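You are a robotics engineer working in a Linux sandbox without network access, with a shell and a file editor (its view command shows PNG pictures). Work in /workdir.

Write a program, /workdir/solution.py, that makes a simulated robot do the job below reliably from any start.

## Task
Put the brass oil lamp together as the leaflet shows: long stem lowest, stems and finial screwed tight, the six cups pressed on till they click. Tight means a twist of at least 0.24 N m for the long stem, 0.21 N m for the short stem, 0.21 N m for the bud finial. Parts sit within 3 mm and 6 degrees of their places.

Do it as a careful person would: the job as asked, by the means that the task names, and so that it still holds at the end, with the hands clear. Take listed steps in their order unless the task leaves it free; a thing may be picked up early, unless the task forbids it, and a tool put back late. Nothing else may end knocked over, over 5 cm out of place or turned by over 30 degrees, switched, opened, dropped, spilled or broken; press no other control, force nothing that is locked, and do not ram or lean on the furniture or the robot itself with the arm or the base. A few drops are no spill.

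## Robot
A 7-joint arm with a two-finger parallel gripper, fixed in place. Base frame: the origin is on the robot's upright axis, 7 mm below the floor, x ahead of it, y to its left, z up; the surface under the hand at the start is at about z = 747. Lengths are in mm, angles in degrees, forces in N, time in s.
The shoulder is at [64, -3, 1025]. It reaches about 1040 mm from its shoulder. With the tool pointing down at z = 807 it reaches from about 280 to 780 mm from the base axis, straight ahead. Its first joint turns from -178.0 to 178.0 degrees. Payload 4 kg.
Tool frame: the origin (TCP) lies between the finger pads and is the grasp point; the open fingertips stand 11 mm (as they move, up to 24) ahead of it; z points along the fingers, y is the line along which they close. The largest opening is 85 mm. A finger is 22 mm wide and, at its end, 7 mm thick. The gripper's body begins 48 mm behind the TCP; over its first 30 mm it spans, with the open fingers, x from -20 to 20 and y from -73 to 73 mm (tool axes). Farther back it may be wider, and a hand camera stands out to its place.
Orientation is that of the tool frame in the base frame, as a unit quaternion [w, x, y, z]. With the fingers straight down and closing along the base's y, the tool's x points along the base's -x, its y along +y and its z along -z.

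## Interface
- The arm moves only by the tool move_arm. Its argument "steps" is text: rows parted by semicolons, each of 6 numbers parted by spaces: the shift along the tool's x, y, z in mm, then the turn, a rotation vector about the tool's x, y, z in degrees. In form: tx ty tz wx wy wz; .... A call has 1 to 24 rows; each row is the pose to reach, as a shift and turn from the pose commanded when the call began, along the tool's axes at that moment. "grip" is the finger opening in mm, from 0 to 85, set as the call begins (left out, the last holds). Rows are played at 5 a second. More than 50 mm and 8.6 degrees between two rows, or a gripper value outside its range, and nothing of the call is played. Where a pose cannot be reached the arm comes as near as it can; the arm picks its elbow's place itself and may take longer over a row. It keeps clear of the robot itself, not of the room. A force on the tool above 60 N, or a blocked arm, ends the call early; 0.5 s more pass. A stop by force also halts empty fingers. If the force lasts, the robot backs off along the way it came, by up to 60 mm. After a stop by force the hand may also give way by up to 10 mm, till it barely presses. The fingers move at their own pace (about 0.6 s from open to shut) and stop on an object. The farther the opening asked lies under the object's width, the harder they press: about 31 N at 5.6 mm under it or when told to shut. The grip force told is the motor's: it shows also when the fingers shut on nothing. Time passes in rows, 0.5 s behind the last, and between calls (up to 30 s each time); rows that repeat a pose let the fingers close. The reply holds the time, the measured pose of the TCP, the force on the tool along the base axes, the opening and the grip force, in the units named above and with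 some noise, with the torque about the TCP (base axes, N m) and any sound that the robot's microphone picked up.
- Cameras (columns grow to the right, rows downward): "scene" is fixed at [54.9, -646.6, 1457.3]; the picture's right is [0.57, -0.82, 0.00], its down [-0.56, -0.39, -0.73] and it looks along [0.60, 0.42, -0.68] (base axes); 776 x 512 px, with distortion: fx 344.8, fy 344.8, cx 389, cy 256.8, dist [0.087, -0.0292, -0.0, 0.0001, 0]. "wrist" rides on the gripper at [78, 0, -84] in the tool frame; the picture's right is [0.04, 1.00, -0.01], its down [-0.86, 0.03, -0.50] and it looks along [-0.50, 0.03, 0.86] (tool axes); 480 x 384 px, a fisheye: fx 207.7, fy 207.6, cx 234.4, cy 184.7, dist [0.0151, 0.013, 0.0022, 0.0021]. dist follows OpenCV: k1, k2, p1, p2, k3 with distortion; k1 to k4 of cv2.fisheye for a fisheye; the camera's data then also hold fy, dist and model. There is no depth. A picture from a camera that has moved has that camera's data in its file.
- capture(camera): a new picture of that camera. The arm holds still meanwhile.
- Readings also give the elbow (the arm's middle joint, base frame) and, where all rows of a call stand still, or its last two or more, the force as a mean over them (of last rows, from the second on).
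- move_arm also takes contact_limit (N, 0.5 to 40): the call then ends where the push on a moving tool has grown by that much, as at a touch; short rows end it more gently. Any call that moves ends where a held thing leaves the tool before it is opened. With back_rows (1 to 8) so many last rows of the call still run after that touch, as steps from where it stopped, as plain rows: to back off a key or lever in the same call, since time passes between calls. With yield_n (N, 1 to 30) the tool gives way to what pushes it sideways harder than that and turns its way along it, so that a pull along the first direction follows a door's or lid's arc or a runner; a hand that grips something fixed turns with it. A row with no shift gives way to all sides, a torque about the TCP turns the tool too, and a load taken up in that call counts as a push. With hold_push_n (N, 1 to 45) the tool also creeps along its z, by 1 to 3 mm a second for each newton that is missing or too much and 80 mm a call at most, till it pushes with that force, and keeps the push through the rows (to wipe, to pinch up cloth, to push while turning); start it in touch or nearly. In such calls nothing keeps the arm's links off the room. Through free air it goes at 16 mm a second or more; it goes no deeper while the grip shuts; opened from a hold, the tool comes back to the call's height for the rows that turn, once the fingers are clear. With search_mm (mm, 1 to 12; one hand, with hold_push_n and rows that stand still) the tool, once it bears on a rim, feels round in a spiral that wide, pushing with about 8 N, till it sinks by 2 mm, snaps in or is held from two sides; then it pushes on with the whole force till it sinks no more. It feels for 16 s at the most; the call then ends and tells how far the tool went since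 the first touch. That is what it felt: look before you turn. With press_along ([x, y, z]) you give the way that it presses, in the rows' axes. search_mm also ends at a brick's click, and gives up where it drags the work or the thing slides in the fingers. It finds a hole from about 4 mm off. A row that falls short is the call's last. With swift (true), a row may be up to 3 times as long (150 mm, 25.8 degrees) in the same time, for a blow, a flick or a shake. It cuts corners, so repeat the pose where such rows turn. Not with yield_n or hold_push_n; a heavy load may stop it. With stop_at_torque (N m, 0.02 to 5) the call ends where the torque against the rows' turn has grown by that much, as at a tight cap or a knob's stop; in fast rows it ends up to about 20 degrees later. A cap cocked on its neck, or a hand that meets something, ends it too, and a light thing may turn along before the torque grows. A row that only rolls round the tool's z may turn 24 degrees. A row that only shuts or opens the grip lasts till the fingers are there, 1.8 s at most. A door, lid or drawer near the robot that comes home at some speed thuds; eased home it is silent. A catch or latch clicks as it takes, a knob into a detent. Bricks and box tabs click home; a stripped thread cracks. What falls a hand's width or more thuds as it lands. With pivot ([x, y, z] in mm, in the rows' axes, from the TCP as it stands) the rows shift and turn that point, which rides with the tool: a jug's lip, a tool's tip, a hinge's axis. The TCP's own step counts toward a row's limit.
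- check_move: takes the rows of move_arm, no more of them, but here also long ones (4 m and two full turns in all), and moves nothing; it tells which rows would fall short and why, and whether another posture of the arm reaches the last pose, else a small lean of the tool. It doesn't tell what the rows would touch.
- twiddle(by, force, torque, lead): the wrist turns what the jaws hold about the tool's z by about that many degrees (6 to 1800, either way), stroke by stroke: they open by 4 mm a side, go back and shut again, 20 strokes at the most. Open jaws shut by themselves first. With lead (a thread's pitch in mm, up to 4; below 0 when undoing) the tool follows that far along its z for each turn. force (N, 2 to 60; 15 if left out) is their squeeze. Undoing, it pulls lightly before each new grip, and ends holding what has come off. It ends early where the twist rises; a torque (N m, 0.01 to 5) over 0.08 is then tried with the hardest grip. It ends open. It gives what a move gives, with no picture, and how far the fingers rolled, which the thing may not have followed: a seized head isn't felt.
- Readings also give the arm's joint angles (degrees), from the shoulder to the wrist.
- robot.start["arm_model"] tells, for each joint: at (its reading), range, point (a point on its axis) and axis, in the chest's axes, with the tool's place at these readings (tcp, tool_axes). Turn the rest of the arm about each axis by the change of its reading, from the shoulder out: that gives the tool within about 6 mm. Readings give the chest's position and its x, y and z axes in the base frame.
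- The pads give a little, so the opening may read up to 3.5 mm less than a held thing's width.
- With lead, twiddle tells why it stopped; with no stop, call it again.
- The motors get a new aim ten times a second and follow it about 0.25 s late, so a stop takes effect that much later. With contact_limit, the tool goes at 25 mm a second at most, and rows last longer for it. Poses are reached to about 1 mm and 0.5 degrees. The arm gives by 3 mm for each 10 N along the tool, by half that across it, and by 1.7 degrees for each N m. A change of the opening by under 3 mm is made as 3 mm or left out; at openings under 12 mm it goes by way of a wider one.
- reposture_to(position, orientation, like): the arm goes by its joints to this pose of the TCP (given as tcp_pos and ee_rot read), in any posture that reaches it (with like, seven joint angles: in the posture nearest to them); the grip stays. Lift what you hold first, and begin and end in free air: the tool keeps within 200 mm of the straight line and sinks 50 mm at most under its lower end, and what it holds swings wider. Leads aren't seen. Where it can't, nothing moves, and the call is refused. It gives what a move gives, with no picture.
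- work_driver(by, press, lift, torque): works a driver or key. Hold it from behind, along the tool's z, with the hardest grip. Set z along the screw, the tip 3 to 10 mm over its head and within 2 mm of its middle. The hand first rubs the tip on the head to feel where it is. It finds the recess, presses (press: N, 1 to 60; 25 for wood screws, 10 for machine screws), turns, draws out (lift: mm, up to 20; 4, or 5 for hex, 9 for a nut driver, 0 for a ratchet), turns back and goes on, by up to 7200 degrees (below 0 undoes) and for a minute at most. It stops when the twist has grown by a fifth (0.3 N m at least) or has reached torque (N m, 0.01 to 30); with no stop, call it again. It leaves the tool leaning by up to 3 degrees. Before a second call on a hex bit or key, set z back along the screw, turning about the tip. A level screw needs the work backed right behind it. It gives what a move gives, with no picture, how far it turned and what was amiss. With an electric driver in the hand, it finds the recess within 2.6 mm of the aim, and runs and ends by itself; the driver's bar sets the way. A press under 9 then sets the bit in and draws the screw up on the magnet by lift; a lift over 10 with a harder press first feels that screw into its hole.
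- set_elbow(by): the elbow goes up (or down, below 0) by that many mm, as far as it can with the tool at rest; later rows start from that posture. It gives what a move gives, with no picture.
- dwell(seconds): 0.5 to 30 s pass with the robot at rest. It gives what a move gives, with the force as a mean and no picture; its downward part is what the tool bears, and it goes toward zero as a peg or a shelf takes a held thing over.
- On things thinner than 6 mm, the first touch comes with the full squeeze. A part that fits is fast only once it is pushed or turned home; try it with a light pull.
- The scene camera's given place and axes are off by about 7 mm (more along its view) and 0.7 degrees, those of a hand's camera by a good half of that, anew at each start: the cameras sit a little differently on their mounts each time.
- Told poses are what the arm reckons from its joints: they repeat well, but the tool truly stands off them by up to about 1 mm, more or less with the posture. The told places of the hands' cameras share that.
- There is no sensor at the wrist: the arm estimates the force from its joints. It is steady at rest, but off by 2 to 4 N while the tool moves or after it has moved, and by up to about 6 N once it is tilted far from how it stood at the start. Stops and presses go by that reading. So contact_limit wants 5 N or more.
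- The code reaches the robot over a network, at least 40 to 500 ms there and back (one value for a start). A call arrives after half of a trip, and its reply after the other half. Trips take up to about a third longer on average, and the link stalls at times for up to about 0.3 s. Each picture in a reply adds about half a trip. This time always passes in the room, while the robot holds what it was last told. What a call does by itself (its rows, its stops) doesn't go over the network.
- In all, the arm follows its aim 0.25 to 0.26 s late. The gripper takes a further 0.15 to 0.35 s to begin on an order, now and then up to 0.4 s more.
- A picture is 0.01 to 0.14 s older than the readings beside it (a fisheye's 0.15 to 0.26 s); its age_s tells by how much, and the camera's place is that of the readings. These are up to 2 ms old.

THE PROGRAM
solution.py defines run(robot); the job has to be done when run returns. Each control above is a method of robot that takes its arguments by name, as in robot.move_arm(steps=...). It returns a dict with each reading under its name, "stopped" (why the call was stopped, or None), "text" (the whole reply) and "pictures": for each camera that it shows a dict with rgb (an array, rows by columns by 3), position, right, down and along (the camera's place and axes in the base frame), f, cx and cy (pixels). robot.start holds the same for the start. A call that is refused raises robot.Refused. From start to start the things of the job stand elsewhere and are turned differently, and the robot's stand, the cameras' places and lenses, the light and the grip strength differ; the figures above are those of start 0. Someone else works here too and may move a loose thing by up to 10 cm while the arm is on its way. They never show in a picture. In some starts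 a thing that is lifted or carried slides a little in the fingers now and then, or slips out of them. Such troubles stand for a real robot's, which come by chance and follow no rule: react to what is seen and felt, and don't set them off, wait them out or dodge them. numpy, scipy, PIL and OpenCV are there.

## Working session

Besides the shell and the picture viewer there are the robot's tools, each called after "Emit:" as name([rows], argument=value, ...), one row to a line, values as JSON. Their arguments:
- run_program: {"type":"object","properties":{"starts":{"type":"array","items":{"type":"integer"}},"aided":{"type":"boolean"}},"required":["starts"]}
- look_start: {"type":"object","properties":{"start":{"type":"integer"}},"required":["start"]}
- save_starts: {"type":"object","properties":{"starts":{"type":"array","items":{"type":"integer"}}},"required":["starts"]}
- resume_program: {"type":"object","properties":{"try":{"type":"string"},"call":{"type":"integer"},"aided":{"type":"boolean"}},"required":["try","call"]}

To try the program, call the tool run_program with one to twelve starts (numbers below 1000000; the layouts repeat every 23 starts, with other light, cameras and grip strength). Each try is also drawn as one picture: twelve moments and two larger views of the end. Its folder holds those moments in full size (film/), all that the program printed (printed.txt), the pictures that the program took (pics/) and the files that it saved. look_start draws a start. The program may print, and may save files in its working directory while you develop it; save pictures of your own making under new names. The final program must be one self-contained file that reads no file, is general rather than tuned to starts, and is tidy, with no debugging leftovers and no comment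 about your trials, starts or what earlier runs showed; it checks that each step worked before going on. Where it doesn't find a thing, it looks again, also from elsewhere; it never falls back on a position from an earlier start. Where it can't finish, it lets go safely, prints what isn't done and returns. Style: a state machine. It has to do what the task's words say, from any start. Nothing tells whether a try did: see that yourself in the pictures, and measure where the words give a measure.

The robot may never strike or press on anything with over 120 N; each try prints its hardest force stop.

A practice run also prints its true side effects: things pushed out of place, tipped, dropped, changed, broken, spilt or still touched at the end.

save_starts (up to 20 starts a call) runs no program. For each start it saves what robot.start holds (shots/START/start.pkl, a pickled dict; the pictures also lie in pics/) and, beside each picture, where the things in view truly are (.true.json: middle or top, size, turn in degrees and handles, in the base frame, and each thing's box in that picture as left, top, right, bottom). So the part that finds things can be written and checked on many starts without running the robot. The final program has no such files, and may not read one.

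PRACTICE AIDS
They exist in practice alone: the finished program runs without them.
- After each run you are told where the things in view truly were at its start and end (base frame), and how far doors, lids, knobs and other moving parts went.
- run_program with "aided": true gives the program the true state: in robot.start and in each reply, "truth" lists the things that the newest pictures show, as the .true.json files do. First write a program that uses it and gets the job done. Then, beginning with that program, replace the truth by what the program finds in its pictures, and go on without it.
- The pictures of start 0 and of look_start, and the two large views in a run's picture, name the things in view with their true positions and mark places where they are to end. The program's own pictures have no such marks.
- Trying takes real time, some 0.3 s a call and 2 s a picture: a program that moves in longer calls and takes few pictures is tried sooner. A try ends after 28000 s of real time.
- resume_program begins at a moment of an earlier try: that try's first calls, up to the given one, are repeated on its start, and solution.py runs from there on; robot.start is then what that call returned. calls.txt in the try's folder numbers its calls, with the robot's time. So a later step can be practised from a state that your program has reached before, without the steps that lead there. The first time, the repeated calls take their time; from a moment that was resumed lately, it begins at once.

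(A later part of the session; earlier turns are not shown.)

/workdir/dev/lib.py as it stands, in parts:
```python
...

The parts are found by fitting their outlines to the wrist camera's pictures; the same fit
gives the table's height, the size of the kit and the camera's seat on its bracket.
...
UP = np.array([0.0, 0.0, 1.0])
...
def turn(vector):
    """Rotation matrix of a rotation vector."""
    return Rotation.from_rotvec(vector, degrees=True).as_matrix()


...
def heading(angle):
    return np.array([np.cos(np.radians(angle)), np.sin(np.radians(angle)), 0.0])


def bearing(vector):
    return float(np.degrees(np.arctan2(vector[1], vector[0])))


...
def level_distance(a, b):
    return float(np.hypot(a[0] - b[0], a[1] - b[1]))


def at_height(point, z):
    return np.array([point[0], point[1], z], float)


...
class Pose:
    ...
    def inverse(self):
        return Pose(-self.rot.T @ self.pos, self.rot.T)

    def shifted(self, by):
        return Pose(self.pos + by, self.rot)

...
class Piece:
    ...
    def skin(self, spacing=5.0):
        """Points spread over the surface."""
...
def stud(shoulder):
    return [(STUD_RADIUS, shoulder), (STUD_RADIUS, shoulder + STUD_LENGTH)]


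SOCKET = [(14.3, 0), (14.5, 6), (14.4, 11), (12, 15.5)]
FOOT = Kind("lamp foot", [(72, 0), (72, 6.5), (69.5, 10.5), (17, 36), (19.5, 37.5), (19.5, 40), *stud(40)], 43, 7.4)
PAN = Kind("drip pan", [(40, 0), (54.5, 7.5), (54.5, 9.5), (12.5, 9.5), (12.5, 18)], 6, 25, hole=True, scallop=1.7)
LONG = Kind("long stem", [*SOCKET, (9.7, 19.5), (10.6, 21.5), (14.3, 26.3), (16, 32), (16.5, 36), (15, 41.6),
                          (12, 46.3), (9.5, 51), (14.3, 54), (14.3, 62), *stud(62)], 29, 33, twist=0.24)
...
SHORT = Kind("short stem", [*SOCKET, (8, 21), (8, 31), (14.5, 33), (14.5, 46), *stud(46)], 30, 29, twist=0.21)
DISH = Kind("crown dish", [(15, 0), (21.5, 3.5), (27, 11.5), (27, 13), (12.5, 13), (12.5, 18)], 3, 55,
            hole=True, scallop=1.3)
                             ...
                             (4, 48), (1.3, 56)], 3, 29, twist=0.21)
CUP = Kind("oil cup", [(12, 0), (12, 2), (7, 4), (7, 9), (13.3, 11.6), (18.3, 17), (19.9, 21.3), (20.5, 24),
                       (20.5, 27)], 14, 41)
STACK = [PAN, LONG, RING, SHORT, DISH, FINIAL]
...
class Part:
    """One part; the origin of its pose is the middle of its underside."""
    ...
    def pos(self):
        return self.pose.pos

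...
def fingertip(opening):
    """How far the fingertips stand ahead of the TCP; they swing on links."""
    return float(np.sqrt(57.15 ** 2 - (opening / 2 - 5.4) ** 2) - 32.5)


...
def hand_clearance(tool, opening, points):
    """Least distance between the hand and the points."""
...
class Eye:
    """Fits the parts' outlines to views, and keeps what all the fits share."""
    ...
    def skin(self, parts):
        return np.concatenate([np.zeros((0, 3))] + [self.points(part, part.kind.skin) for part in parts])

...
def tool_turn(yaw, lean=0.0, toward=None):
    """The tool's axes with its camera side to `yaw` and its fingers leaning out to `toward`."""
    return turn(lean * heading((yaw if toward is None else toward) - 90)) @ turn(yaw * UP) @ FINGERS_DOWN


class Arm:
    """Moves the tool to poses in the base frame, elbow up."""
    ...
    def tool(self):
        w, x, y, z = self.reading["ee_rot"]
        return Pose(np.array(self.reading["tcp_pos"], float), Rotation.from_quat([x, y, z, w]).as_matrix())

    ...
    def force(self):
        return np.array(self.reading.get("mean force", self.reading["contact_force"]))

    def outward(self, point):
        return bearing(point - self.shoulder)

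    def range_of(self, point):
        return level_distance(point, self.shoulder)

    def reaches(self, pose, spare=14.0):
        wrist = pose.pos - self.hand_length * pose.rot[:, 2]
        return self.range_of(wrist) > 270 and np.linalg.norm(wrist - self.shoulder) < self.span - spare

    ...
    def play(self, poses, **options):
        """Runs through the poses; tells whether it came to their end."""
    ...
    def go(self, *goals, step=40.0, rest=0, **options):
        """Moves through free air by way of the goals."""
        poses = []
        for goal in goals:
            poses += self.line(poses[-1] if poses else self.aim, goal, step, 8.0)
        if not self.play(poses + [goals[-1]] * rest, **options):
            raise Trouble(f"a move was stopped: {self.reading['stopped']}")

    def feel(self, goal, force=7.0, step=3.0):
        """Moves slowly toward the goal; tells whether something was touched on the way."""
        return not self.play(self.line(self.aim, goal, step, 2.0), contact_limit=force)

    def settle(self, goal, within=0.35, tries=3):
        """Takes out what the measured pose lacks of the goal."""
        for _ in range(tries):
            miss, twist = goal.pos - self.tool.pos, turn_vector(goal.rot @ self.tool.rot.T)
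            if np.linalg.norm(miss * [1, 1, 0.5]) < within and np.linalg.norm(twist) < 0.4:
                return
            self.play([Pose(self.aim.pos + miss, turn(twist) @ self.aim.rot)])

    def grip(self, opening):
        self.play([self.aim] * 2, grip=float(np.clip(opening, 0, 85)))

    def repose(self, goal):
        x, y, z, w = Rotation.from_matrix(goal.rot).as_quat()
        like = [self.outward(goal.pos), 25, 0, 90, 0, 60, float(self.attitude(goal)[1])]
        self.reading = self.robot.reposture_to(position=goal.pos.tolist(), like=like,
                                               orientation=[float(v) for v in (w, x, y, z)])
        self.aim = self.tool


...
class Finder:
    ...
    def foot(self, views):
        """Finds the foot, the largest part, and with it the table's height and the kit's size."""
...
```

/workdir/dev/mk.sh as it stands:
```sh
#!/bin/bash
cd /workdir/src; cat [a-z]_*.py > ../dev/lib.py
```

View /workdir/start0/pics/000_scene.png

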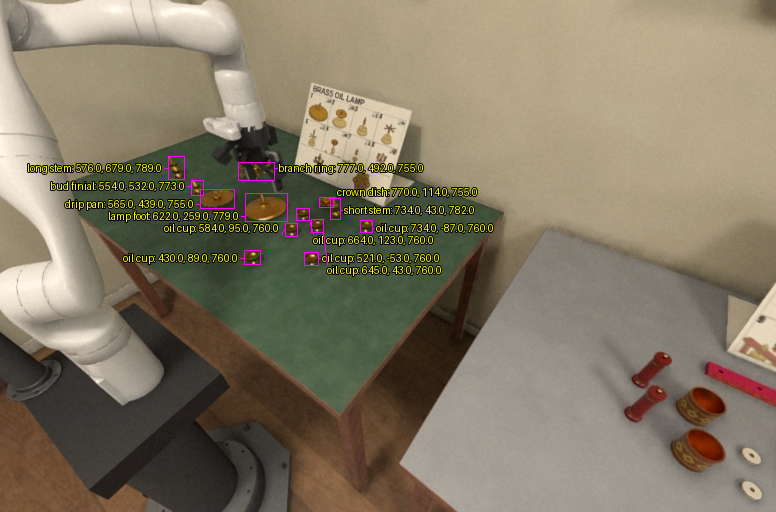

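View /workdir/start0/pics/000_wrist.png

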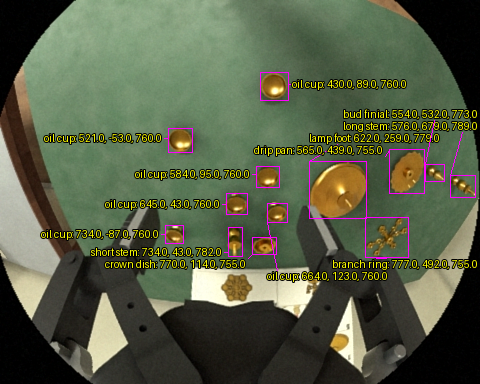

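```bash
cd /workdir; cat dev/t_find.py dev/t_cal2.py dev/dbg.py; nproc; free -g; python3 - <<'E'
import json,glob,numpy as np
for s in range(23):
    f=glob.glob(f'shots/{s}/pics/*scene*.true.json')[0]
    T=json.load(open(f))
    if isinstance(T,dict): T=T.get('things',T)
    print(s,' '.join(f"{t['name'][:6]}:{np.hypot(t['centre'][0]-60,t['centre'][1]):.0f}" for t in T if 'centre' in t))
E
```

```text
import sys,pickle,time,glob
from lib import *
np.set_printoptions(precision=2, suppress=True, linewidth=200)
o=[]
for f in sorted(glob.glob('../runs/007_*/shots.pkl')):
    shots,st=pickle.load(open(f,'rb')); T=st['truth']; t0=time.time()
    eye=Eye(745.); V=[View(p,eye.seat,Pose(a,b),c) for p,a,b,c in shots]; F=Finder(eye)
    foot=F.foot(V)
    if foot is None: print(f,'NO FOOT'); continue
    z1=eye.table
    found,tm=F.parts(V,STACK+[CUP]*6,[foot]); n1=len(found)
    eye.fit(V,[foot]+found,(4,2),calibrate=True)
    found,tm=F.parts(V,STACK+[CUP]*6,[foot])
    err=[min([p.pos[:2]-t['centre'][:2] for t in T if t['name']==p.kind.name],key=np.linalg.norm) for p in [foot]+found]
    sup=[s for s,p in F.rated if p in found]
    wrong=[(round(s,2),p.kind.name) for s,p in F.rated if min(level_distance(p.pos,t['centre']) for t in T if t['name']==p.kind.name)>8]
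    print(f[12:19],n1,len(found),'dz %.1f %.1f'%(z1-T[0]['foot_top_z'][0],eye.table-T[0]['foot_top_z'][0]),'ds %.1f'%(eye.scale*144-T[0]['size'][0]),'maxerr %.1f'%np.abs(err).max(),'minsup %.2f'%min(sup),'wrong',max(wrong),eye.shared[[0,1,2,3,4,5,8]],'%.1fs'%(time.time()-t0))
    o.append(cv2.resize((np.dstack([tm.paper*1.,tm.cloth*.4+tm.table*.2,tm.brass])*255).astype(np.uint8)[::-1,::-1][:560],None,fx=.5,fy=.5,interpolation=cv2.INTER_AREA))
o+=[o[0]*0]*(12-len(o))
cv2.imwrite('/tmp/m.png',np.vstack([np.hstack(o[i*4:i*4+4]) for i in range(3)]))
import sys,pickle,time,glob
import lib
from lib import *
np.set_printoptions(precision=2, suppress=True, linewidth=200)
def mk(mode):
    def edges(self, pixels, normals, reach):
        rows, side = np.arange(len(pixels)), 8
        steps = np.arange(-reach - 2, reach + 2.01, 0.25)
        brass = sample(self.brass, pixels[:, None] + normals[:, None] * steps[:, None])
        ends = ((brass[:, side:-side] >= BRASS_LEVEL) & (brass[:, side + 1:1 - side] < BRASS_LEVEL)
                & (brass[:, :-2 * side] > BRASS_LEVEL) & (brass[:, 2 * side:] < 0.33))
        nearest = np.argmin(np.where(ends, np.abs(steps[side:-side]), np.inf), axis=1)
        rough = steps[nearest + side]
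        steps = np.arange(-2.5, 2.51, 0.25)
        line = pixels[:, None] + normals[:, None] * (rough[:, None] + steps)[..., None]
        tint = sample(self.tint, line)
        inner, outer = tint[:, 1:4].mean(1), tint[:, -3:].mean(1)
        if mode=='proj': share = np.einsum("ijk,ik->ij", tint - (inner + outer)[:, None] / 2, inner - outer)
        if mode=='warm': share = (tint - (inner + outer)[:, None] / 2)@[1,0,-1]
        if mode=='q': share = sample(self.brass,line)-BRASS_LEVEL
        if mode=='matte':
            F=tint[:,4:7].mean(1); C=outer; Fu=unit(F); d=C-Fu*(C*Fu).sum(1)[:,None]
            share=.5-np.einsum('ijk,ik->ij',tint,d)/((C*d).sum(1)[:,None]+1e-9)
        if mode=='lin':
            tint=np.maximum(tint,0)**2.2
            F=tint[:,4:7].mean(1); C=tint[:,-3:].mean(1); Fu=unit(F); d=C-Fu*(C*Fu).sum(1)[:,None]
            share=.5-np.einsum('ijk,ik->ij',tint,d)/((C*d).sum(1)[:,None]+1e-9)
        halves = (share[:, :-1] > 0) & (share[:, 1:] <= 0)
        half = np.argmin(np.where(halves, np.abs(steps[:-1] + 0.3), np.inf), axis=1)
        fine = steps[half] + 0.25 * share[rows, half] / (share[rows, half] - share[rows, half + 1] + 1e-9)
        good = ends[rows, nearest] & halves[rows, half] & (sample(self.open, line).min(1) > 0.99)
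        return np.where(good, rough + fine, np.nan)
    return edges
exec(open('dbg.py').read());W=[]
for mode in sys.argv[1:]:
  if mode!='lib': View.edges=mk(mode)
  print(mode)
  for f in sorted(glob.glob('../runs/008_*/shots.pkl')):
    shots,st=pickle.load(open(f,'rb')); T=st['truth']; t0=time.time()
    z0=T[0]['foot_top_z'][0]; K={k.name:k for k in STACK+[FOOT,CUP]}
    sc=np.mean([t['size'][i]/n for t in T for k,i,n in(('lamp foot',0,144),('drip pan',0,112),('branch ring',0,156),('branch ring',1,138.3)) if t['name']==k])
    eye=Eye(z0); eye.shared[7]=sc; V=[View(p,eye.seat,Pose(a,b),c) for p,a,b,c in shots]
    P=[Part(K[t['name']],Pose(at_height(t['centre'],z0),turn(t['yaw']*UP))) for t in T if t['name'] in K]; P0=[p.pos for p in P]
    eye.fit(V,P,(7,3,1.5,1.5),calibrate=True)
    err=np.array([p.pos-q for p,q in zip(P,P0)])[:,:2]
    D={}
    for v in V[6:]:
        for p in P:
            d=p.pos-v.told.pos
            if np.linalg.norm(d)<300 and eye.support([v],p) and sample(v.open,v.pixels(eye.skin([p]))[None]).min()>.9:
                q=copy.copy(p); eye.fit([v],[q],(2,1.5)); W.append((level_distance(p.pos,q.pos),overlay(eye,v,[p],label=f[12:19]+' %.1f'%level_distance(p.pos,q.pos)))); D.setdefault(p.kind.name if p.kind in(FOOT,CUP) else 'hole' if p.kind.hole else 'stem',[]).append(level_distance(p.pos,q.pos))
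    print(f[12:19],'dz %.1f'%(eye.table-z0),'ds %.1f'%((eye.scale-sc)*144),'err',err.mean(0),err.std(0),eye.shared[[0,1,2,3,4,5,8]],{k:float(np.round(np.sqrt(np.mean(np.square(v))),2)) for k,v in D.items()})
    print('     ',' '.join(p.kind.name.split()[0]+str(np.round(e-np.median(err,0),1)) for p,e in zip(P,err) if np.linalg.norm(e-np.median(err,0))>1))
W.sort(key=lambda w:-w[0]); sheet([w[1] for w in W[:18]])
def overlay(eye,v,parts,size=300,cover=0.0,label=''):
    U=np.concatenate([v.pixels(eye.skin([p])) for p in parts]); U=np.clip(U,0,[480,384])
    c=(U.max(0)+U.min(0))/2; h=(U.max(0)-U.min(0)).max()/2+8; z=size/2/h
    rgb=(v.lens['rgb'][:,:,::-1]/255.)**.8*255
    rgb[...,2]+=40*(1-v.open)
    im=cv2.warpAffine(np.clip(rgb,0,255).astype(np.uint8),np.array([[z,0,size/2-c[0]*z],[0,z,size/2-c[1]*z]]),(size,size),flags=cv2.INTER_CUBIC)
    P=lambda u:tuple(np.round((u-c)*z+size/2).astype(int))
    for p in parts:
        for u in eye.outline(v,p,cover)[1]: cv2.circle(im,P(u),1,(255,0,255),-1)
        for u in eye.matches(v,p,1.5,cover)[1]: cv2.circle(im,P(u),1,(255,255,0),-1)
    cv2.putText(im,label,(3,14),0,.45,(255,255,255))
    return im
def sheet(o,n=6,name='/tmp/m.png'):
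    o=list(o); o+=[o[0]*0]*(-len(o)%n); cv2.imwrite(name,np.vstack([np.hstack(o[i:i+n]) for i in range(0,len(o),n)]))
2
               total        used        free      shared  buff/cache   available
Mem:               3           0           3           0           0           3
Swap:              0           0           0
0 lamp f:619 drip p:669 branch:870 crown :719 long s:853 short :675 bud fi:726 oil cu:533 oil cu:381 oil cu:464 oil cu:616 oil cu:587 oil cu:680
1 lamp f:636 drip p:653 branch:852 crown :644 long s:662 short :839 bud fi:687 oil cu:470 oil cu:457 oil cu:441 oil cu:567 oil cu:541 oil cu:700
2 lamp f:623 drip p:667 branch:883 crown :596 long s:747 short :881 bud fi:675 oil cu:523 oil cu:470 oil cu:562 oil cu:635 oil cu:714 oil cu:514
3 lamp f:658 drip p:856 branch:678 crown :703 long s:648 short :752 bud fi:617 oil cu:432 oil cu:436 oil cu:365 oil cu:525 oil cu:529 oil cu:486
4 lamp f:611 drip p:672 branch:803 crown :421 long s:861 short :616 bud fi:650 oil cu:448 oil cu:720 oil cu:437 oil cu:564 oil cu:601 oil cu:547
5 lamp f:648 drip p:838 branch:661 crown :720 long s:901 short :757 bud fi:664 oil cu:454 oil cu:439 oil cu:359 oil cu:592 oil cu:560 oil cu:470
6 lamp f:675 drip p:905 branch:708 crown :678 long s:709 short :745 bud fi:642 oil cu:520 oil cu:421 oil cu:479 oil cu:605 oil cu:571 oil cu:521
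7 lamp f:582 drip p:738 branch:420 crown :735 long s:853 short :407 bud fi:718 oil cu:449 oil cu:554 oil cu:520 oil cu:615 oil cu:681 oil cu:680
8 lamp f:702 drip p:731 branch:847 crown :678 long s:622 short :680 bud fi:854 oil cu:488 oil cu:499 oil cu:409 oil cu:589 oil cu:480 oil cu:648
9 lamp f:644 drip p:830 branch:560 crown :723 long s:648 short :720 bud fi:883 oil cu:502 oil cu:364 oil cu:461 oil cu:635 oil cu:554 oil cu:610
10 lamp f:583 drip p:836 branch:701 crown :355 long s:763 short :941 bud fi:703 oil cu:420 oil cu:485 oil cu:563 oil cu:641 oil cu:499 oil cu:474
11 lamp f:608 drip p:716 branch:420 crown :702 long s:832 short :465 bud fi:724 oil cu:761 oil cu:519 oil cu:652 oil cu:590 oil cu:450 oil cu:690
12 lamp f:629 drip p:653 branch:844 crown :554 long s:759 short :888 bud fi:675 oil cu:495 oil cu:431 oil cu:456 oil cu:558 oil cu:579 oil cu:670
13 lamp f:656 drip p:830 branch:728 crown :685 long s:640 short :884 bud fi:555 oil cu:460 oil cu:477 oil cu:402 oil cu:532 oil cu:600 oil cu:491
14 lamp f:681 drip p:726 branch:873 crown :518 long s:650 short :865 bud fi:637 oil cu:497 oil cu:739 oil cu:390 oil cu:661 oil cu:409 oil cu:587
15 lamp f:595 drip p:861 branch:621 crown :717 long s:768 short :679 bud fi:690 oil cu:420 oil cu:396 oil cu:443 oil cu:615 oil cu:577 oil cu:521
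16 lamp f:614 drip p:650 branch:845 crown :441 long s:778 short :839 bud fi:651 oil cu:451 oil cu:675 oil cu:448 oil cu:548 oil cu:548 oil cu:604
17 lamp f:631 drip p:514 branch:837 crown :630 long s:698 short :826 bud fi:708 oil cu:479 oil cu:532 oil cu:402 oil cu:716 oil cu:694 oil cu:605
18 lamp f:629 drip p:704 branch:858 crown :468 long s:638 short :758 bud fi:684 oil cu:660 oil cu:492 oil cu:398 oil cu:550 oil cu:553 oil cu:661
19 lamp f:654 drip p:710 branch:866 crown :414 long s:806 short :706 bud fi:655 oil cu:782 oil cu:552 oil cu:497 oil cu:703 oil cu:699 oil cu:571
20 lamp f:670 drip p:682 branch:852 crown :368 long s:701 short :651 bud fi:876 oil cu:448 oil cu:504 oil cu:695 oil cu:462 oil cu:573 oil cu:478
21 lamp f:594 drip p:811 branch:654 crown :655 long s:643 short :933 bud fi:640 oil cu:470 oil cu:373 oil cu:427 oil cu:485 oil cu:605 oil cu:496
22 lamp f:626 drip p:511 branch:835 crown :426 long s:832 short :816 bud fi:656 oil cu:529 oil cu:434 oil cu:696 oil cu:624 oil cu:631 oil cu:517
```

```bash
cd /workdir; python3 - <<'E'
import re
s=open('src/a_shapes.py').read()
s=s.replace('[(72, 0), (72, 6.5), (69.5, 10.5), (17, 36), (19.5, 37.5), (19.5, 40), *stud(40)]','[(71, 0), (72.3, 5.5), (68.5, 11), (17, 35.6), (19.7, 37.5), (19.7, 40), *stud(40)]')
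s=s.replace('[(40, 0), (54.5, 7.5), (54.5, 9.5), (12.5, 9.5), (12.5, 18)]','[(40, 0), (55, 6.8), (55, 8.8), (12.5, 8.8), (12.5, 18)]')
s=s.replace('[(15, 0), (21.5, 3.5), (27, 11.5), (27, 13), (12.5, 13), (12.5, 18)]','[(15.3, 0), (22, 3), (27.5, 10.8), (27.5, 12.2), (12.5, 12.2), (12.5, 18)]')
s=s.replace('''[(12, 0), (12, 2), (7, 4), (7, 9), (13.3, 11.6), (18.3, 17), (19.9, 21.3), (20.5, 24),
                       (20.5, 27)]''','''[(12, 0), (12, 1.6), (7.5, 4.5), (7.5, 9), (14.2, 12.4), (17, 15.4), (19.8, 21.6), (20.6, 25),
                       (20.6, 27)]''')
open('src/a_shapes.py','w').write(s)
s=open('src/c_arm.py').read()
s=s.replace('within=0.35, tries=3','within=0.5, tries=3').replace('self.play([Pose(self.aim.pos + miss, turn(twist) @ self.aim.rot)])','self.play([Pose(self.aim.pos + 0.6 * miss, turn(0.6 * twist) @ self.aim.rot)])')
open('src/c_arm.py','w').write(s)
E
cat > dev/mech.py <<'E'

import pickle
np.set_printoptions(precision=1, suppress=True, linewidth=200)
K={k.name:k for k in STACK+[FOOT,CUP]}
class M:
    def __init__(s,robot,z0=None,sc=None):
        s.robot=robot; s.arm=Arm(robot); s.shots=[]
        T=s.T=robot.capture(camera='scene')['truth']
        f=[t for t in T if t['name']=='lamp foot'][0]
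        s.z0=f['foot_top_z'][0]; s.sc=f['size'][0]/144
        s.eye=Eye(s.z0); s.eye.shared[7]=s.sc
    def parts(s,cam='scene',tag=''):
        r=s.robot.capture(camera=cam); s.T=r['truth']
        if cam=='wrist':
            s.shots.append((r['pictures']['wrist'],s.arm.tool.pos,s.arm.tool.rot,s.arm.opening,tag,s.T)); pickle.dump((s.shots,s.robot.start),open('shots.pkl','wb'))
        return [Part(K[t['name']],Pose(at_height(t['centre'],t['foot_top_z'][0]),turn(t['yaw']*UP))) for t in s.T if t['name'] in K]
    def show(s,tag,*kinds,cam='wrist'):
        P=s.parts(cam,tag)
        print(tag,'tcp',s.arm.tool.pos-s.z0*UP,'open',s.arm.opening,'F',s.arm.force,[(t['centre'],t['foot_top_z'][0]-s.z0,t['yaw'],t.get('tilt')) for t in s.T if t['name'] in [k.name for k in kinds] and level_distance(t['centre'],s.arm.tool.pos)<(40 if t['name']=='oil cup' else 200)])
        return P
    def say(s,tag): print(tag,'|',' | '.join(l for l in s.arm.reading['text'].split('\n') if not l.startswith(('chest','elbow','ee_rot','joint','truth')))[:700])
    def free(s,radius,avoid,near,lo=400,hi=620):
        az=s.arm.outward(near); best=None
        for r in range(lo,hi,10):
            for a in np.arange(-40,40,1.5):
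                p=at_height(s.arm.shoulder+r*heading(s.az+a),s.z0)
                gap=min(level_distance(p,q.pos)-(q.kind.radius*s.sc if q.kind is not FOOT else 110) for q in avoid)-radius
                c=level_distance(p,near)-20*min(gap,0)+10*max(0,abs(a)-25)
                if best is None or c<best[0]: best=(c,p,gap)
        print('free',best); return best[1]
    def grasp(s,part,others,gh=None,opening=None,yaws=range(-90,91,15)):
        k=part.kind; w=k.grip_width*s.sc; op=opening or min(85,w+16); gh=(gh or k.grip_height)*s.sc
        out=s.arm.outward(part.pos); pts=s.eye.skin(others)
        for lean in (0,10,15,20,25,30,35,40,45,50):
            c=[]
            for y in (yaws if lean==0 else [0]):
                R=tool_turn(out+y,lean,out); L=np.radians(lean); tip=fingertip(w)
                low=np.array([0,0,gh]); mid=part.pos+low+11*np.sin(L)*UP
                tipmid=mid+(5*np.sin(L)/.7)*heading(out)
                g=Pose(tipmid-tip*R[:,2],R)
                if s.arm.reaches(g) and s.arm.reaches(g.shifted(40*UP)): c.append((min(hand_clearance(g,op,pts),15)-abs(y)/60,y,g))
            if c:
                c.sort(key=lambda x:-x[0]); print('grasp',k.name,'lean',lean,'clear %.1f'%c[0][0],'yaw',c[0][1]); return c[0][2],lean,op
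    def travel(s,goal,z,**kw):
        a=s.arm
        def lift(p):
            g=Pose(at_height(p.pos,max(z,p.pos[2])),p.rot)
            while not a.reaches(g) and a.range_of(g.pos)>500: g=g.shifted(-10*heading(a.outward(g.pos)))
            return g
        a.go(lift(a.aim),lift(goal),goal,**kw)
    def pick(s,part,others,z,**kw):
        g,lean,op=s.grasp(part,others,**kw); a=s.arm
        h=part.kind.height*s.sc-part.kind.grip_height+15
        s.travel(g.shifted(h*UP),z,grip=op); s.show('over',part.kind)
        a.go(g.shifted(8*UP),step=20); a.settle(g.shifted(8*UP))
        t=a.feel(a.aim.shifted(-8*UP),step=2); 
        if t: s.say('touched'); a.go(a.aim.shifted(2*UP))
        a.grip(0); s.show('gripped',part.kind)
        held=a.tool.inverse()@part.pose
        a.go(a.aim.shifted(30*UP),step=15,rest=2); s.show('lifted',part.kind)
        return held,lean
    def put(s,kind,held,p,z):
        a=s.arm; d=a.outward(p)-a.outward(a.aim.pos)
        g=Pose(p,turn(d*UP)@(a.aim@held).rot)@held.inverse()
        s.travel(g.shifted(8*UP),z,step=30); t=a.feel(g.shifted(-3*UP),step=2); s.say('put %s'%t)
        a.grip(a.opening+16); a.go(a.aim.shifted(70*UP)); s.show('put',kind)
E
cat > dev/e6.py <<'E'
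def run(robot):
    m=M(robot); a=m.arm; P=m.parts(); foot=P[0]; m.az=a.outward(foot.pos); z0=m.z0; sc=m.sc; print(z0,sc)
    a.repose(Pose(at_height(a.shoulder+450*heading(m.az),z0+240),tool_turn(m.az)))
    P=m.parts()
    site=m.free(130,P[1:],foot.pos,440,580)
    held,_=m.pick(foot,P[1:],z0+160); m.put(FOOT,held,site,z0+140)
    P=m.parts(); pan=[p for p in P if p.kind is PAN][0]; foot=P[0]
    held,lean=m.pick(pan,[p for p in P if p is not pan],z0+160,gh=1)
    top=foot.pos+68*sc*UP
    g=Pose(top,(a.aim@held).rot)@held.inverse()
    m.travel(g.shifted(40*UP),z0+160); m.show('above',PAN,FOOT)
    a.go(g.shifted(4*UP),step=20); a.settle(g.shifted(4*UP)); m.show('near',PAN,FOOT)
    t=a.feel(a.aim.shifted(-36*UP),step=2); m.say('slide'); m.show('slid',PAN,FOOT)
E
dev/mk.sh; cat dev/lib.py dev/mech.py dev/e6.py > solution.py
```

```text
(no output)
```

Emit:
run_program(starts=[17], aided=true)

```text
start 17: the program ran to its end; ended at 62 s after 41 calls; force stops 0; side effects: oil pan is still touched; picture: runs/009_start17/film.png
truly, at the start (base frame, mm): lamp foot middle [676.0, 136.0, 782.0], turned -98.0 degrees; drip pan middle [502.0, 263.0, 758.0], turned -132.0 degrees; branch ring middle [825.0, 339.0, 758.0], turned -82.0 degrees; crown dish middle [689.0, 27.0, 758.0], turned -150.0 degrees; long stem middle [748.0, -118.0, 792.0], turned -62.0 degrees; short stem middle [676.0, 550.0, 784.0], turned -74.0 degrees; bud finial middle [573.0, 488.0, 776.0], turned -133.0 degrees; oil cup middle [518.0, 141.0, 762.0], turned -108.0 degrees; oil cup middle [592.0, -13.0, 762.0], turned -77.0 degrees; oil cup middle [462.0, 5.0, 762.0], turned -113.0 degrees; oil cup middle [773.0, 64.0, 762.0], turned -112.0 degrees; oil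 cup middle [754.0, -13.0, 762.0], turned -103.0 degrees; oil cup middle [653.0, -122.0, 762.0], turned -102.0 degrees
truly, at the end (base frame, mm): lamp foot middle [505.0, -149.0, 782.0], turned -128.0 degrees; drip pan middle [505.0, -149.0, 796.0], turned -132.0 degrees; branch ring middle [825.0, 339.0, 758.0], turned -82.0 degrees; crown dish middle [689.0, 27.0, 758.0], turned -150.0 degrees; long stem middle [748.0, -118.0, 792.0], turned -62.0 degrees; short stem middle [676.0, 550.0, 784.0], turned -74.0 degrees; bud finial middle [573.0, 488.0, 776.0], turned -133.0 degrees; oil cup middle [518.0, 141.0, 762.0], turned -108.0 degrees; oil cup middle [592.0, -13.0, 762.0], turned -77.0 degrees; oil cup middle [462.0, 5.0, 762.0], turned -113.0 degrees; oil cup middle [773.0, 64.0, 762.0], turned -112.0 degrees; oil cup middle [754.0, -13.0, 762.0], turned -103.0 degrees; oil cup middle [653.0, -122.0, 762.0], turned -102.0 degrees
749.0 0.9444444444444444
free (np.float64(392.56570126307105), array([ 505.5, -149.5,  749. ]), np.float64(0.6329371125597163))
grasp lamp foot lean 0 clear 15.0 yaw 0
over tcp [676.  135.8 101.1] open 22.7 F [1.6 1.4 1. ] [([676.0, 136.0, 782.0], 0.0, -98.0, 0)]
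gripped tcp [676.1 136.2  65.2] open 7.3 F [-0.1  0.1  0.5] [([676.0, 136.0, 782.0], 1.0, -98.0, 0)]
lifted tcp [676.3 136.4  95.8] open 7.3 F [ -0.2  -0.7 -13.9] [([676.0, 137.0, 812.0], 31.0, -98.0, 0)]
put True | t: 30.4 | tcp_pos: [505.0, -149.3, 814.2] | contact_force: [0.7, 0.4, -12.6] | ft_torque: [0.05, -0.03, 0.18] | opening: 7.3 | grasp_force: 97.2 | stopped in row 6: the force on the tool changed by as much as was asked; the commanded pose now lies on the row's line, as far along as the tool got
put tcp [ 504.4 -149.1  133.8] open 23.2 F [0.7 1.1 0.5] [([505.0, -149.0, 782.0], 1.0, -128.0, 0)]
grasp drip pan lean 0 clear 15.0 yaw 0
over tcp [501.8 263.1  50.6] open 39.2 F [ 0.4  0.8 -0.7] [([502.0, 263.0, 758.0], 1.0, -132.0, 0)]
gripped tcp [501.8 263.1  27.2] open 23.5 F [ 1.8 -0.9  1.8] [([502.0, 264.0, 758.0], 1.0, -132.0, 0)]
lifted tcp [502.1 263.3  56.1] open 23.5 F [ 0.7  0.6 -0.1] [([502.0, 264.0, 787.0], 29.0, -132.0, 0)]
above tcp [ 504.7 -148.9  130.8] open 23.5 F [ 0.1 -0.7  1.1] [([505.0, -149.0, 782.0], 1.0, -128.0, 0), ([505.0, -149.0, 861.0], 104.0, -132.0, 0)]
near tcp [ 504.6 -149.    95.5] open 23.5 F [ 1.   0.4 -1.3] [([505.0, -149.0, 782.0], 1.0, -128.0, 0), ([505.0, -149.0, 826.0], 68.0, -132.0, 0)]
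slide | t: 61.4 | tcp_pos: [505.0, -149.1, 814.0] | contact_force: [0.3, 1.5, 0.6] | ft_torque: [-0.16, 0.11, 0.16] | opening: 23.5 | grasp_force: 96.8 | stopped in row 18: the force on the tool changed by as much as was asked; the commanded pose now lies on the row's line, as far along as the tool got
slid tcp [ 505.  -149.1   65. ] open 23.5 F [0.3 1.5 0.6] [([505.0, -149.0, 782.0], 1.0, -128.0, 0), ([505.0, -149.0, 796.0], 38.0, -132.0, 0)]
```

View /workdir/runs/009_start17/film.png

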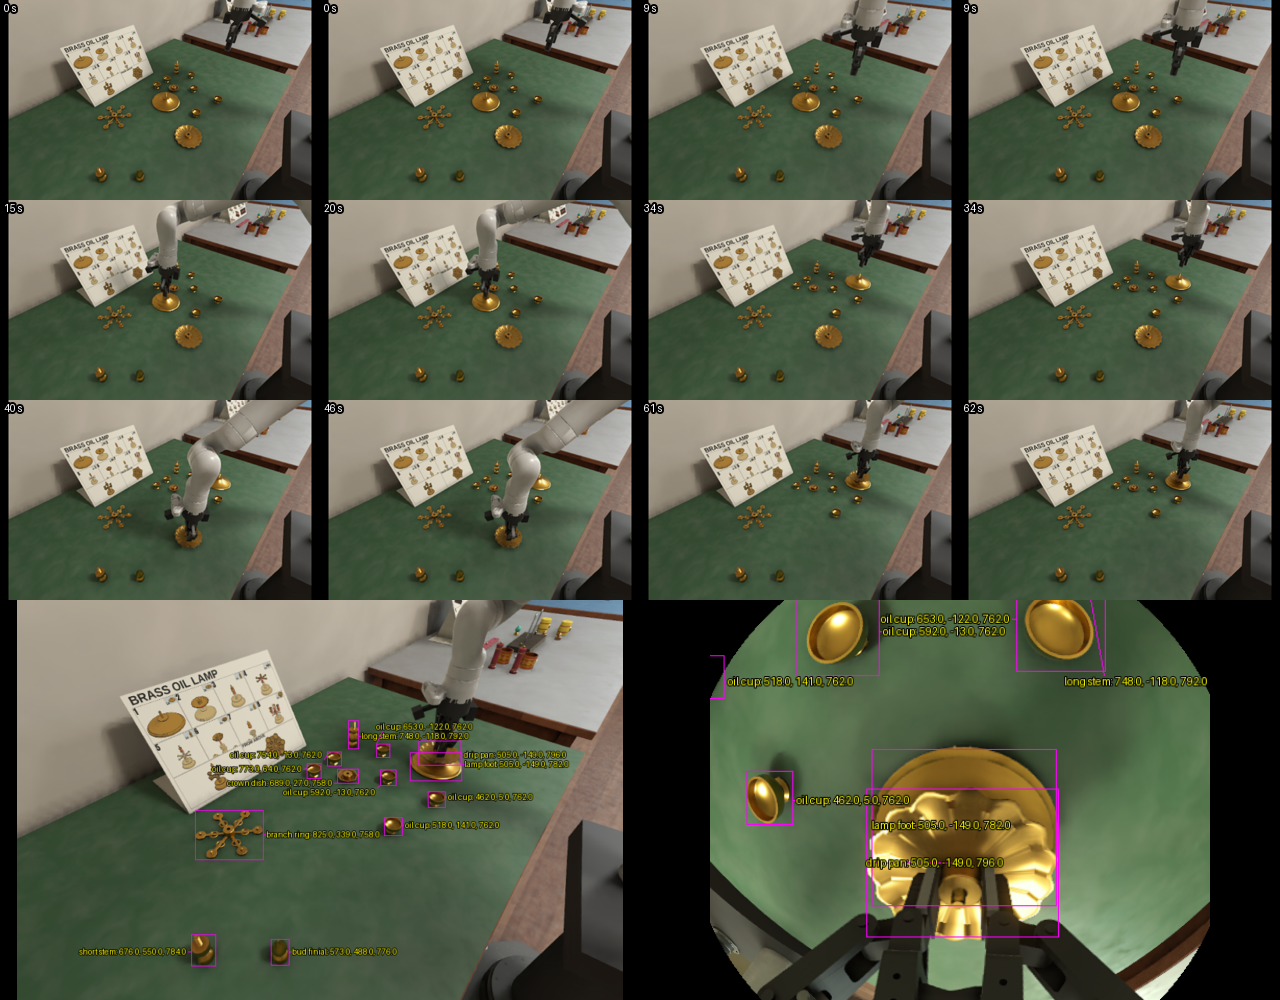

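```bash
cd /workdir; cat runs/009_start17/calls.txt | cut -c1-150 | tail -22; cat > dev/e7.py <<'E'
def run(robot):
    m=M(robot); a=m.arm; m.z0=z0=749; sc=m.sc; m.az=12
    a.grip(40); a.go(a.aim.shifted(80*UP))
    P=m.parts(); foot=P[0]; st=[p for p in P if p.kind is LONG][0]
    held,lean=m.pick(st,[p for p in P if p is not st],z0+160); m.say('held')
    top=foot.pos+68*sc*UP
    g=Pose(top,(a.aim@held).rot)@held.inverse()
    m.travel(g.shifted(40*UP),z0+180); m.show('above',LONG,FOOT)
    a.go(g.shifted(4*UP),step=20); a.settle(g.shifted(4*UP)); m.show('near',LONG,FOOT)
    t=a.feel(a.aim.shifted(-16*UP),step=2); m.say('feel'); m.show('felt',LONG,FOOT)
    for k in range(12):
        a.reading=robot.twiddle(by=360,lead=1.5,torque=0.3); a.aim=a.tool; m.say('tw'); m.show('tw',LONG,FOOT)
        if 'twist' in a.reading['text'] and k>3: break
E
cat dev/lib.py dev/mech.py dev/e7.py > solution.py
```

```text
20 34.0 s capture
21 34.3 s capture
22 39.0 s move_arm
23 39.2 s capture
24 40.2 s move_arm
25 41.2 s move_arm
26 42.1 s move_arm
27 43.0 s move_arm
28 44.5 s move_arm
29 46.3 s move_arm
30 46.5 s capture
31 48.1 s move_arm
32 48.4 s capture
33 52.4 s move_arm
34 52.6 s capture
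35 53.9 s move_arm
36 54.8 s move_arm
37 55.7 s move_arm
38 56.7 s move_arm
39 56.9 s capture
40 61.4 s move_arm
41 61.6 s capture
```

Emit:
resume_program(try="009_start17", call=41, aided=true)

```text
start 17: the program ran to its end; ended at 221 s after 34 calls; force stops 0; side effects: none; picture: runs/010_start17/film.png
truly, at the start (base frame, mm): lamp foot middle [676.0, 136.0, 782.0], turned -98.0 degrees; drip pan middle [502.0, 263.0, 758.0], turned -132.0 degrees; branch ring middle [825.0, 339.0, 758.0], turned -82.0 degrees; crown dish middle [689.0, 27.0, 758.0], turned -150.0 degrees; long stem middle [748.0, -118.0, 792.0], turned -62.0 degrees; short stem middle [676.0, 550.0, 784.0], turned -74.0 degrees; bud finial middle [573.0, 488.0, 776.0], turned -133.0 degrees; oil cup middle [518.0, 141.0, 762.0], turned -108.0 degrees; oil cup middle [592.0, -13.0, 762.0], turned -77.0 degrees; oil cup middle [462.0, 5.0, 762.0], turned -113.0 degrees; oil cup middle [773.0, 64.0, 762.0], turned -112.0 degrees; oil cup middle [754.0, -13.0, 762.0], turned -103.0 degrees; oil cup middle [653.0, -122.0, 762.0], turned -102.0 degrees
truly, at the end (base frame, mm): lamp foot middle [505.0, -147.0, 782.0], turned -145.0 degrees; drip pan middle [505.0, -147.0, 796.0], turned -149.0 degrees; branch ring middle [825.0, 339.0, 758.0], turned -82.0 degrees; crown dish middle [689.0, 27.0, 758.0], turned -150.0 degrees; long stem middle [505.0, -147.0, 847.0], turned 115.0 degrees; short stem middle [676.0, 550.0, 784.0], turned -74.0 degrees; bud finial middle [573.0, 488.0, 776.0], turned -133.0 degrees; oil cup middle [518.0, 141.0, 762.0], turned -108.0 degrees; oil cup middle [592.0, -13.0, 762.0], turned -77.0 degrees; oil cup middle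 [462.0, 5.0, 762.0], turned -113.0 degrees; oil cup middle [773.0, 64.0, 762.0], turned -112.0 degrees; oil cup middle [754.0, -13.0, 762.0], turned -103.0 degrees; oil cup middle [653.0, -122.0, 762.0], turned -102.0 degrees
 30.8 F [-0.4  1.4 -1.3] [([505.0, -149.0, 782.0], 1.0, -128.0, 0), ([505.0, -149.0, 861.0], 69.0, -62.0, 0)]
feel | t: 87.4 | tcp_pos: [505.4, -148.8, 859.3] | contact_force: [-0.3, 0.4, 1.3] | ft_torque: [-0.05, -0.02, 0.17] | opening: 30.8 | grasp_force: 96.2 | stopped in row 8: the force on the tool changed by as much as was asked; the commanded pose now lies on the row's line, as far along as the tool got
felt tcp [ 505.4 -148.8  110.3] open 30.8 F [-0.3  0.4  1.3] [([505.0, -149.0, 782.0], 1.0, -128.0, 0), ([505.0, -149.0, 851.0], 59.0, -62.0, 0)]
tw | t: 110.9 | tcp_pos: [504.9, -148.7, 857.8] | contact_force: [1.7, 0.3, 0.8] | mean force: [1.63, 0.25, 0.77] | ft_torque: [0.16, 0.32, 0.12] | opening: 45.1 | grasp_force: 0.4 | fingers rolled: 360.0 | strokes: 3
tw tcp [ 504.9 -148.7  108.8] open 45.1 F [1.6 0.2 0.8] [([505.0, -149.0, 782.0], 1.0, -128.0, 0), ([505.0, -149.0, 850.0], 58.0, -61.0, 0)]
tw | t: 145.0 | tcp_pos: [505.6, -148.6, 857.2] | contact_force: [0.4, 0.4, -0.5] | mean force: [0.09, 0.37, -0.43] | ft_torque: [0.01, 0.15, 0.06] | opening: 45.1 | grasp_force: 0.3 | fingers rolled: 360.0 | strokes: 3
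tw tcp [ 505.6 -148.6  108.2] open 45.1 F [ 0.1  0.4 -0.4] [([505.0, -149.0, 782.0], 1.0, -128.0, 0), ([505.0, -149.0, 848.0], 57.0, -61.0, 0)]
tw | t: 179.6 | tcp_pos: [504.6, -148.2, 857.1] | contact_force: [1.9, 0.2, -0.7] | mean force: [1.83, 0.32, -1.38] | ft_torque: [0.09, 0.29, 0.1] | opening: 45.1 | grasp_force: 0.2 | fingers rolled: 360.0 | strokes: 3
tw tcp [ 504.6 -148.2  108.1] open 45.1 F [ 1.8  0.3 -1.4] [([505.0, -148.0, 782.0], 1.0, -128.0, 0), ([505.0, -148.0, 847.0], 56.0, -61.0, 0)]
tw | t: 207.2 | tcp_pos: [505.0, -147.6, 856.3] | contact_force: [0.9, 1.1, -0.6] | mean force: [0.67, 0.98, -0.72] | ft_torque: [-0.04, 0.02, 0.05] | opening: 45.1 | grasp_force: 0.0 | fingers rolled: 156.0 | strokes: 3 | stopped: the twist at the wrist rose to the torque asked for
tw tcp [ 505.  -147.6  107.3] open 45.1 F [ 0.7  1.  -0.7] [([506.0, -148.0, 782.0], 1.0, -134.0, 0), ([506.0, -148.0, 847.0], 55.0, 128.0, 0)]
tw | t: 220.4 | tcp_pos: [504.1, -147.3, 856.1] | contact_force: [0.7, 1.3, -0.7] | mean force: [0.67, 1.63, -0.91] | ft_torque: [-0.11, 0.15, 0.01] | opening: 45.1 | grasp_force: 0.0 | fingers rolled: 2.0 | strokes: 2 | stopped: the twist at the wrist rose to the torque asked for
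tw tcp [ 504.1 -147.3  107.1] open 45.1 F [ 0.7  1.6 -0.9] [([505.0, -147.0, 782.0], 1.0, -145.0, 0), ([505.0, -147.0, 847.0], 55.0, 115.0, 0)]
```

```bash
cd /workdir; head -c 1500 runs/010_start17/printed.txt; tail -3 runs/010_start17/calls.txt; cat > dev/e8.py <<'E'
def run(robot):
    m=M(robot); a=m.arm; m.z0=z0=749; sc=m.sc; m.az=12
    print([t for t in m.T if t['name'] in('long stem','lamp foot')], a.reading['joint angles'] if 'joint angles' in a.reading else list(a.reading))
    def st(tag):
        T=robot.capture(camera='wrist')['truth']; y={t['name']:t['yaw'] for t in T}
        print(tag,'j7 %.1f'%a.reading['joint angles'][6],'yaw %.1f'%bearing(a.tool.rot[:,0]),'tz',a.reading['ft_torque'][2],'fz',a.force[2],y['long stem'],y['lamp foot'],y['long stem']-y['lamp foot'],a.reading['stopped'],[l for l in a.reading['text'].split('\n') if 'sound' in l or 'heard' in l])
    a.grip(0); st('grip')
    def roll(d,**kw):
        a.reading=robot.move_arm(steps='; '.join(f'0 0 0 0 0 {x}' for x in d),**kw)
    for k in range(4): roll([2,2]); st('free')
    for push in (10,20,40):
        roll([0]*6,hold_push_n=push); st(f'push {push}')
        for k in range(3): roll([1,2,3,4,5,6],hold_push_n=push); st(f'push {push}')
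    m.say('end')
E
cat dev/lib.py dev/mech.py dev/e8.py > solution.py
```

```text
grasp long stem lean 0 clear 15.0 yaw 0
over tcp [ 748.9 -117.3  125. ] open 47.2 F [ 1.7 -1.   0. ] [([748.0, -118.0, 792.0], 0.0, -62.0, 0)]
gripped tcp [ 747.8 -117.4   51.3] open 30.8 F [ 0.5 -0.3 -0.4] [([748.0, -117.0, 792.0], 0.0, -61.0, 0)]
lifted tcp [ 748.  -117.7   81.3] open 30.8 F [ 0.7  0.3 -2.2] [([748.0, -118.0, 822.0], 30.0, -61.0, 0)]
held | t: 77.3 | tcp_pos: [748.0, -117.7, 830.3] | contact_force: [0.7, 0.3, -2.3] | mean force: [0.73, 0.26, -2.16] | ft_torque: [0.0, 0.12, 0.07] | opening: 30.8 | grasp_force: 97.0
above tcp [ 504.  -148.1  156.5] open 30.8 F [ 0.5  0.4 -2.3] [([505.0, -149.0, 782.0], 1.0, -128.0, 0), ([505.0, -148.0, 897.0], 106.0, -61.0, 0)]
near tcp [ 505.2 -148.6  120.8] open 30.8 F [-0.4  1.4 -1.3] [([505.0, -149.0, 782.0], 1.0, -128.0, 0), ([505.0, -149.0, 861.0], 69.0, -62.0, 0)]
feel | t: 87.4 | tcp_pos: [505.4, -148.8, 859.3] | contact_force: [-0.3, 0.4, 1.3] | ft_torque: [-0.05, -0.02, 0.17] | opening: 30.8 | grasp_force: 96.2 | stopped in row 8: the force on the tool changed by as much as was asked; the commanded pose now lies on the row's line, as far along as the tool got
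felt tcp [ 505.4 -148.8  110.3] open 30.8 F [-0.3  0.4  1.3] [([505.0, -149.0, 782.0], 1.0, -128.0, 0), ([505.0, -149.0, 851.0], 59.0, -62.0, 0)]
tw | t: 110.9 | tcp_pos: [504.9, -148.7, 857.8] | contact_force: [1.7, 0.3, 0.8] | mean force: [1.63, 0.25, 0.77] | ft_torque: [0.16, 0.32, 0.12] | opening: 45.1 | grasp_force: 0.4 | fingers rolled: 360.0 | strokes: 373 207.4 s capture
74 220.4 s twiddle
75 220.7 s capture
```

Emit:
resume_program(try="010_start17", call=72, aided=true)

```text
start 17: the program ran to its end; ended at 243 s after 35 calls; force stops 0; side effects: oil low is still touched; picture: runs/011_start17/film.png
truly, at the start (base frame, mm): lamp foot middle [676.0, 136.0, 782.0], turned -98.0 degrees; drip pan middle [502.0, 263.0, 758.0], turned -132.0 degrees; branch ring middle [825.0, 339.0, 758.0], turned -82.0 degrees; crown dish middle [689.0, 27.0, 758.0], turned -150.0 degrees; long stem middle [748.0, -118.0, 792.0], turned -62.0 degrees; short stem middle [676.0, 550.0, 784.0], turned -74.0 degrees; bud finial middle [573.0, 488.0, 776.0], turned -133.0 degrees; oil cup middle [518.0, 141.0, 762.0], turned -108.0 degrees; oil cup middle [592.0, -13.0, 762.0], turned -77.0 degrees; oil cup middle [462.0, 5.0, 762.0], turned -113.0 degrees; oil cup middle [773.0, 64.0, 762.0], turned -112.0 degrees; oil cup middle [754.0, -13.0, 762.0], turned -103.0 degrees; oil cup middle [653.0, -122.0, 762.0], turned -102.0 degrees
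truly, at the end (base frame, mm): lamp foot middle [514.0, -148.0, 782.0], turned -170.0 degrees; drip pan middle [513.0, -149.0, 796.0], turned -174.0 degrees; branch ring middle [825.0, 339.0, 758.0], turned -82.0 degrees; crown dish middle [689.0, 27.0, 758.0], turned -150.0 degrees; long stem middle [514.0, -148.0, 847.0], turned 73.0 degrees; short stem middle [676.0, 550.0, 784.0], turned -74.0 degrees; bud finial middle [573.0, 488.0, 776.0], turned -133.0 degrees; oil cup middle [518.0, 141.0, 762.0], turned -108.0 degrees; oil cup middle [592.0, -13.0, 762.0], turned -77.0 degrees; oil cup middle [462.0, 5.0, 762.0], turned -113.0 degrees; oil cup middle [773.0, 64.0, 762.0], turned -112.0 degrees; oil cup middle [754.0, -13.0, 762.0], turned -103.0 degrees; oil cup middle [653.0, -122.0, 762.0], turned -102.0 degrees
[{'name': 'lamp foot', 'centre': [506.0, -148.0, 782.0], 'size': [136.0, 136.0, 64.0], 'yaw': -134.0, 'tilt': 0, 'foot_top_z': [750.0, 814.0]}, {'name': 'long stem', 'centre': [506.0, -148.0, 847.0], 'size': [31.0, 31.0, 85.0], 'yaw': 128.0, 'tilt': 0, 'foot_top_z': [804.0, 889.0]}] [3.7, 36.0, 33.9, 100.0, -25.4, 50.6, -80.5]
grip j7 -80.5 yaw -121.8 tz 0.19 fz 0.42 128.0 -134.0 262.0 None []
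free j7 -82.5 yaw -124.0 tz -0.04 fz -0.9 126.0 -136.0 262.0 None []
free j7 -83.8 yaw -125.8 tz 0.17 fz 0.2 124.0 -138.0 262.0 None []
free j7 -85.7 yaw -127.8 tz 0.14 fz -0.7 122.0 -140.0 262.0 None []
free j7 -86.8 yaw -129.8 tz 0.23 fz -0.8 120.0 -141.0 261.0 None []
push 10 j7 -87.0 yaw -129.9 tz -0.15 fz 9.27 120.0 -141.0 261.0 None []
push 10 j7 -91.6 yaw -135.4 tz 0.1 fz 11.3 115.0 -146.0 261.0 None []
push 10 j7 -96.3 yaw -141.3 tz -0.17 fz 6.6 110.0 -151.0 261.0 None []
push 10 j7 -101.4 yaw -147.5 tz 0.23 fz 12.3 104.0 -156.0 260.0 None []
push 20 j7 -102.0 yaw -147.8 tz 0.18 fz 19.2 104.0 -156.0 260.0 None []
push 20 j7 -106.4 yaw -153.1 tz 0.06 fz 19.8 99.0 -160.0 259.0 None []
push 20 j7 -111.5 yaw -159.1 tz 0.22 fz 14.9 93.0 -165.0 258.0 None []
push 20 j7 -116.1 yaw -165.2 tz 0.38 fz 23.6 87.0 -169.0 256.0 None []
push 40 j7 -116.1 yaw -166.0 tz 0.47 fz 37.11 87.0 -169.0 256.0 None []
push 40 j7 -120.1 yaw -170.5 tz 0.42 fz 37.1 83.0 -169.0 252.0 None []
push 40 j7 -124.2 yaw -175.7 tz 0.88 fz 39.8 79.0 -170.0 249.0 None []
push 40 j7 -129.0 yaw 178.4 tz 1.64 fz 42.6 74.0 -170.0 244.0 None []
end | t: 242.4 | tcp_pos: [512.6, -148.3, 851.9] | contact_force: [0.8, 2.8, 42.6] | ft_torque: [1.1, 0.04, 1.64] | opening: 30.0 | grasp_force: 96.8
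```

```bash
cd /workdir; cat > dev/e8.py <<'E'
def run(robot):
    m=M(robot); a=m.arm; m.z0=z0=749; sc=m.sc; m.az=12
    def st(tag):
        T=robot.capture(camera='wrist')['truth']; y={t['name']:t['yaw'] for t in T}
        print(tag,a.tool.pos,'yaw %.1f'%bearing(a.tool.rot[:,0]),'T',a.reading['ft_torque'],'fz',a.force[2],y['long stem'],y['lamp foot'],y['long stem']-y['lamp foot'],a.reading['stopped'],[l for l in a.reading['text'].split('\n') if 'sound' in l or 'heard' in l])
    def roll(d,**kw):
        a.reading=robot.move_arm(steps='; '.join(f'0 0 0 0 0 {x}' for x in d),**kw)
    print([robot.dwell(seconds=0.5)['ft_torque'][2] for k in range(8)],[robot.dwell(seconds=3)['ft_torque'][2] for k in range(4)])
    a.grip(0); st('grip')
    roll([0]*8,hold_push_n=30); st('push')
    for tq in (0.3,0.3,0.3,0.5,0.5,0.5,0.5):
        roll(np.arange(1,25)*1.0,hold_push_n=30 if tq<0.4 else 45,stop_at_torque=tq); st(f'tq {tq}')
        print([robot.dwell(seconds=0.5)['ft_torque'][2] for k in range(4)])
    m.say('end')
E
cat dev/lib.py dev/mech.py dev/e8.py > solution.py
```

```text
(no output)
```

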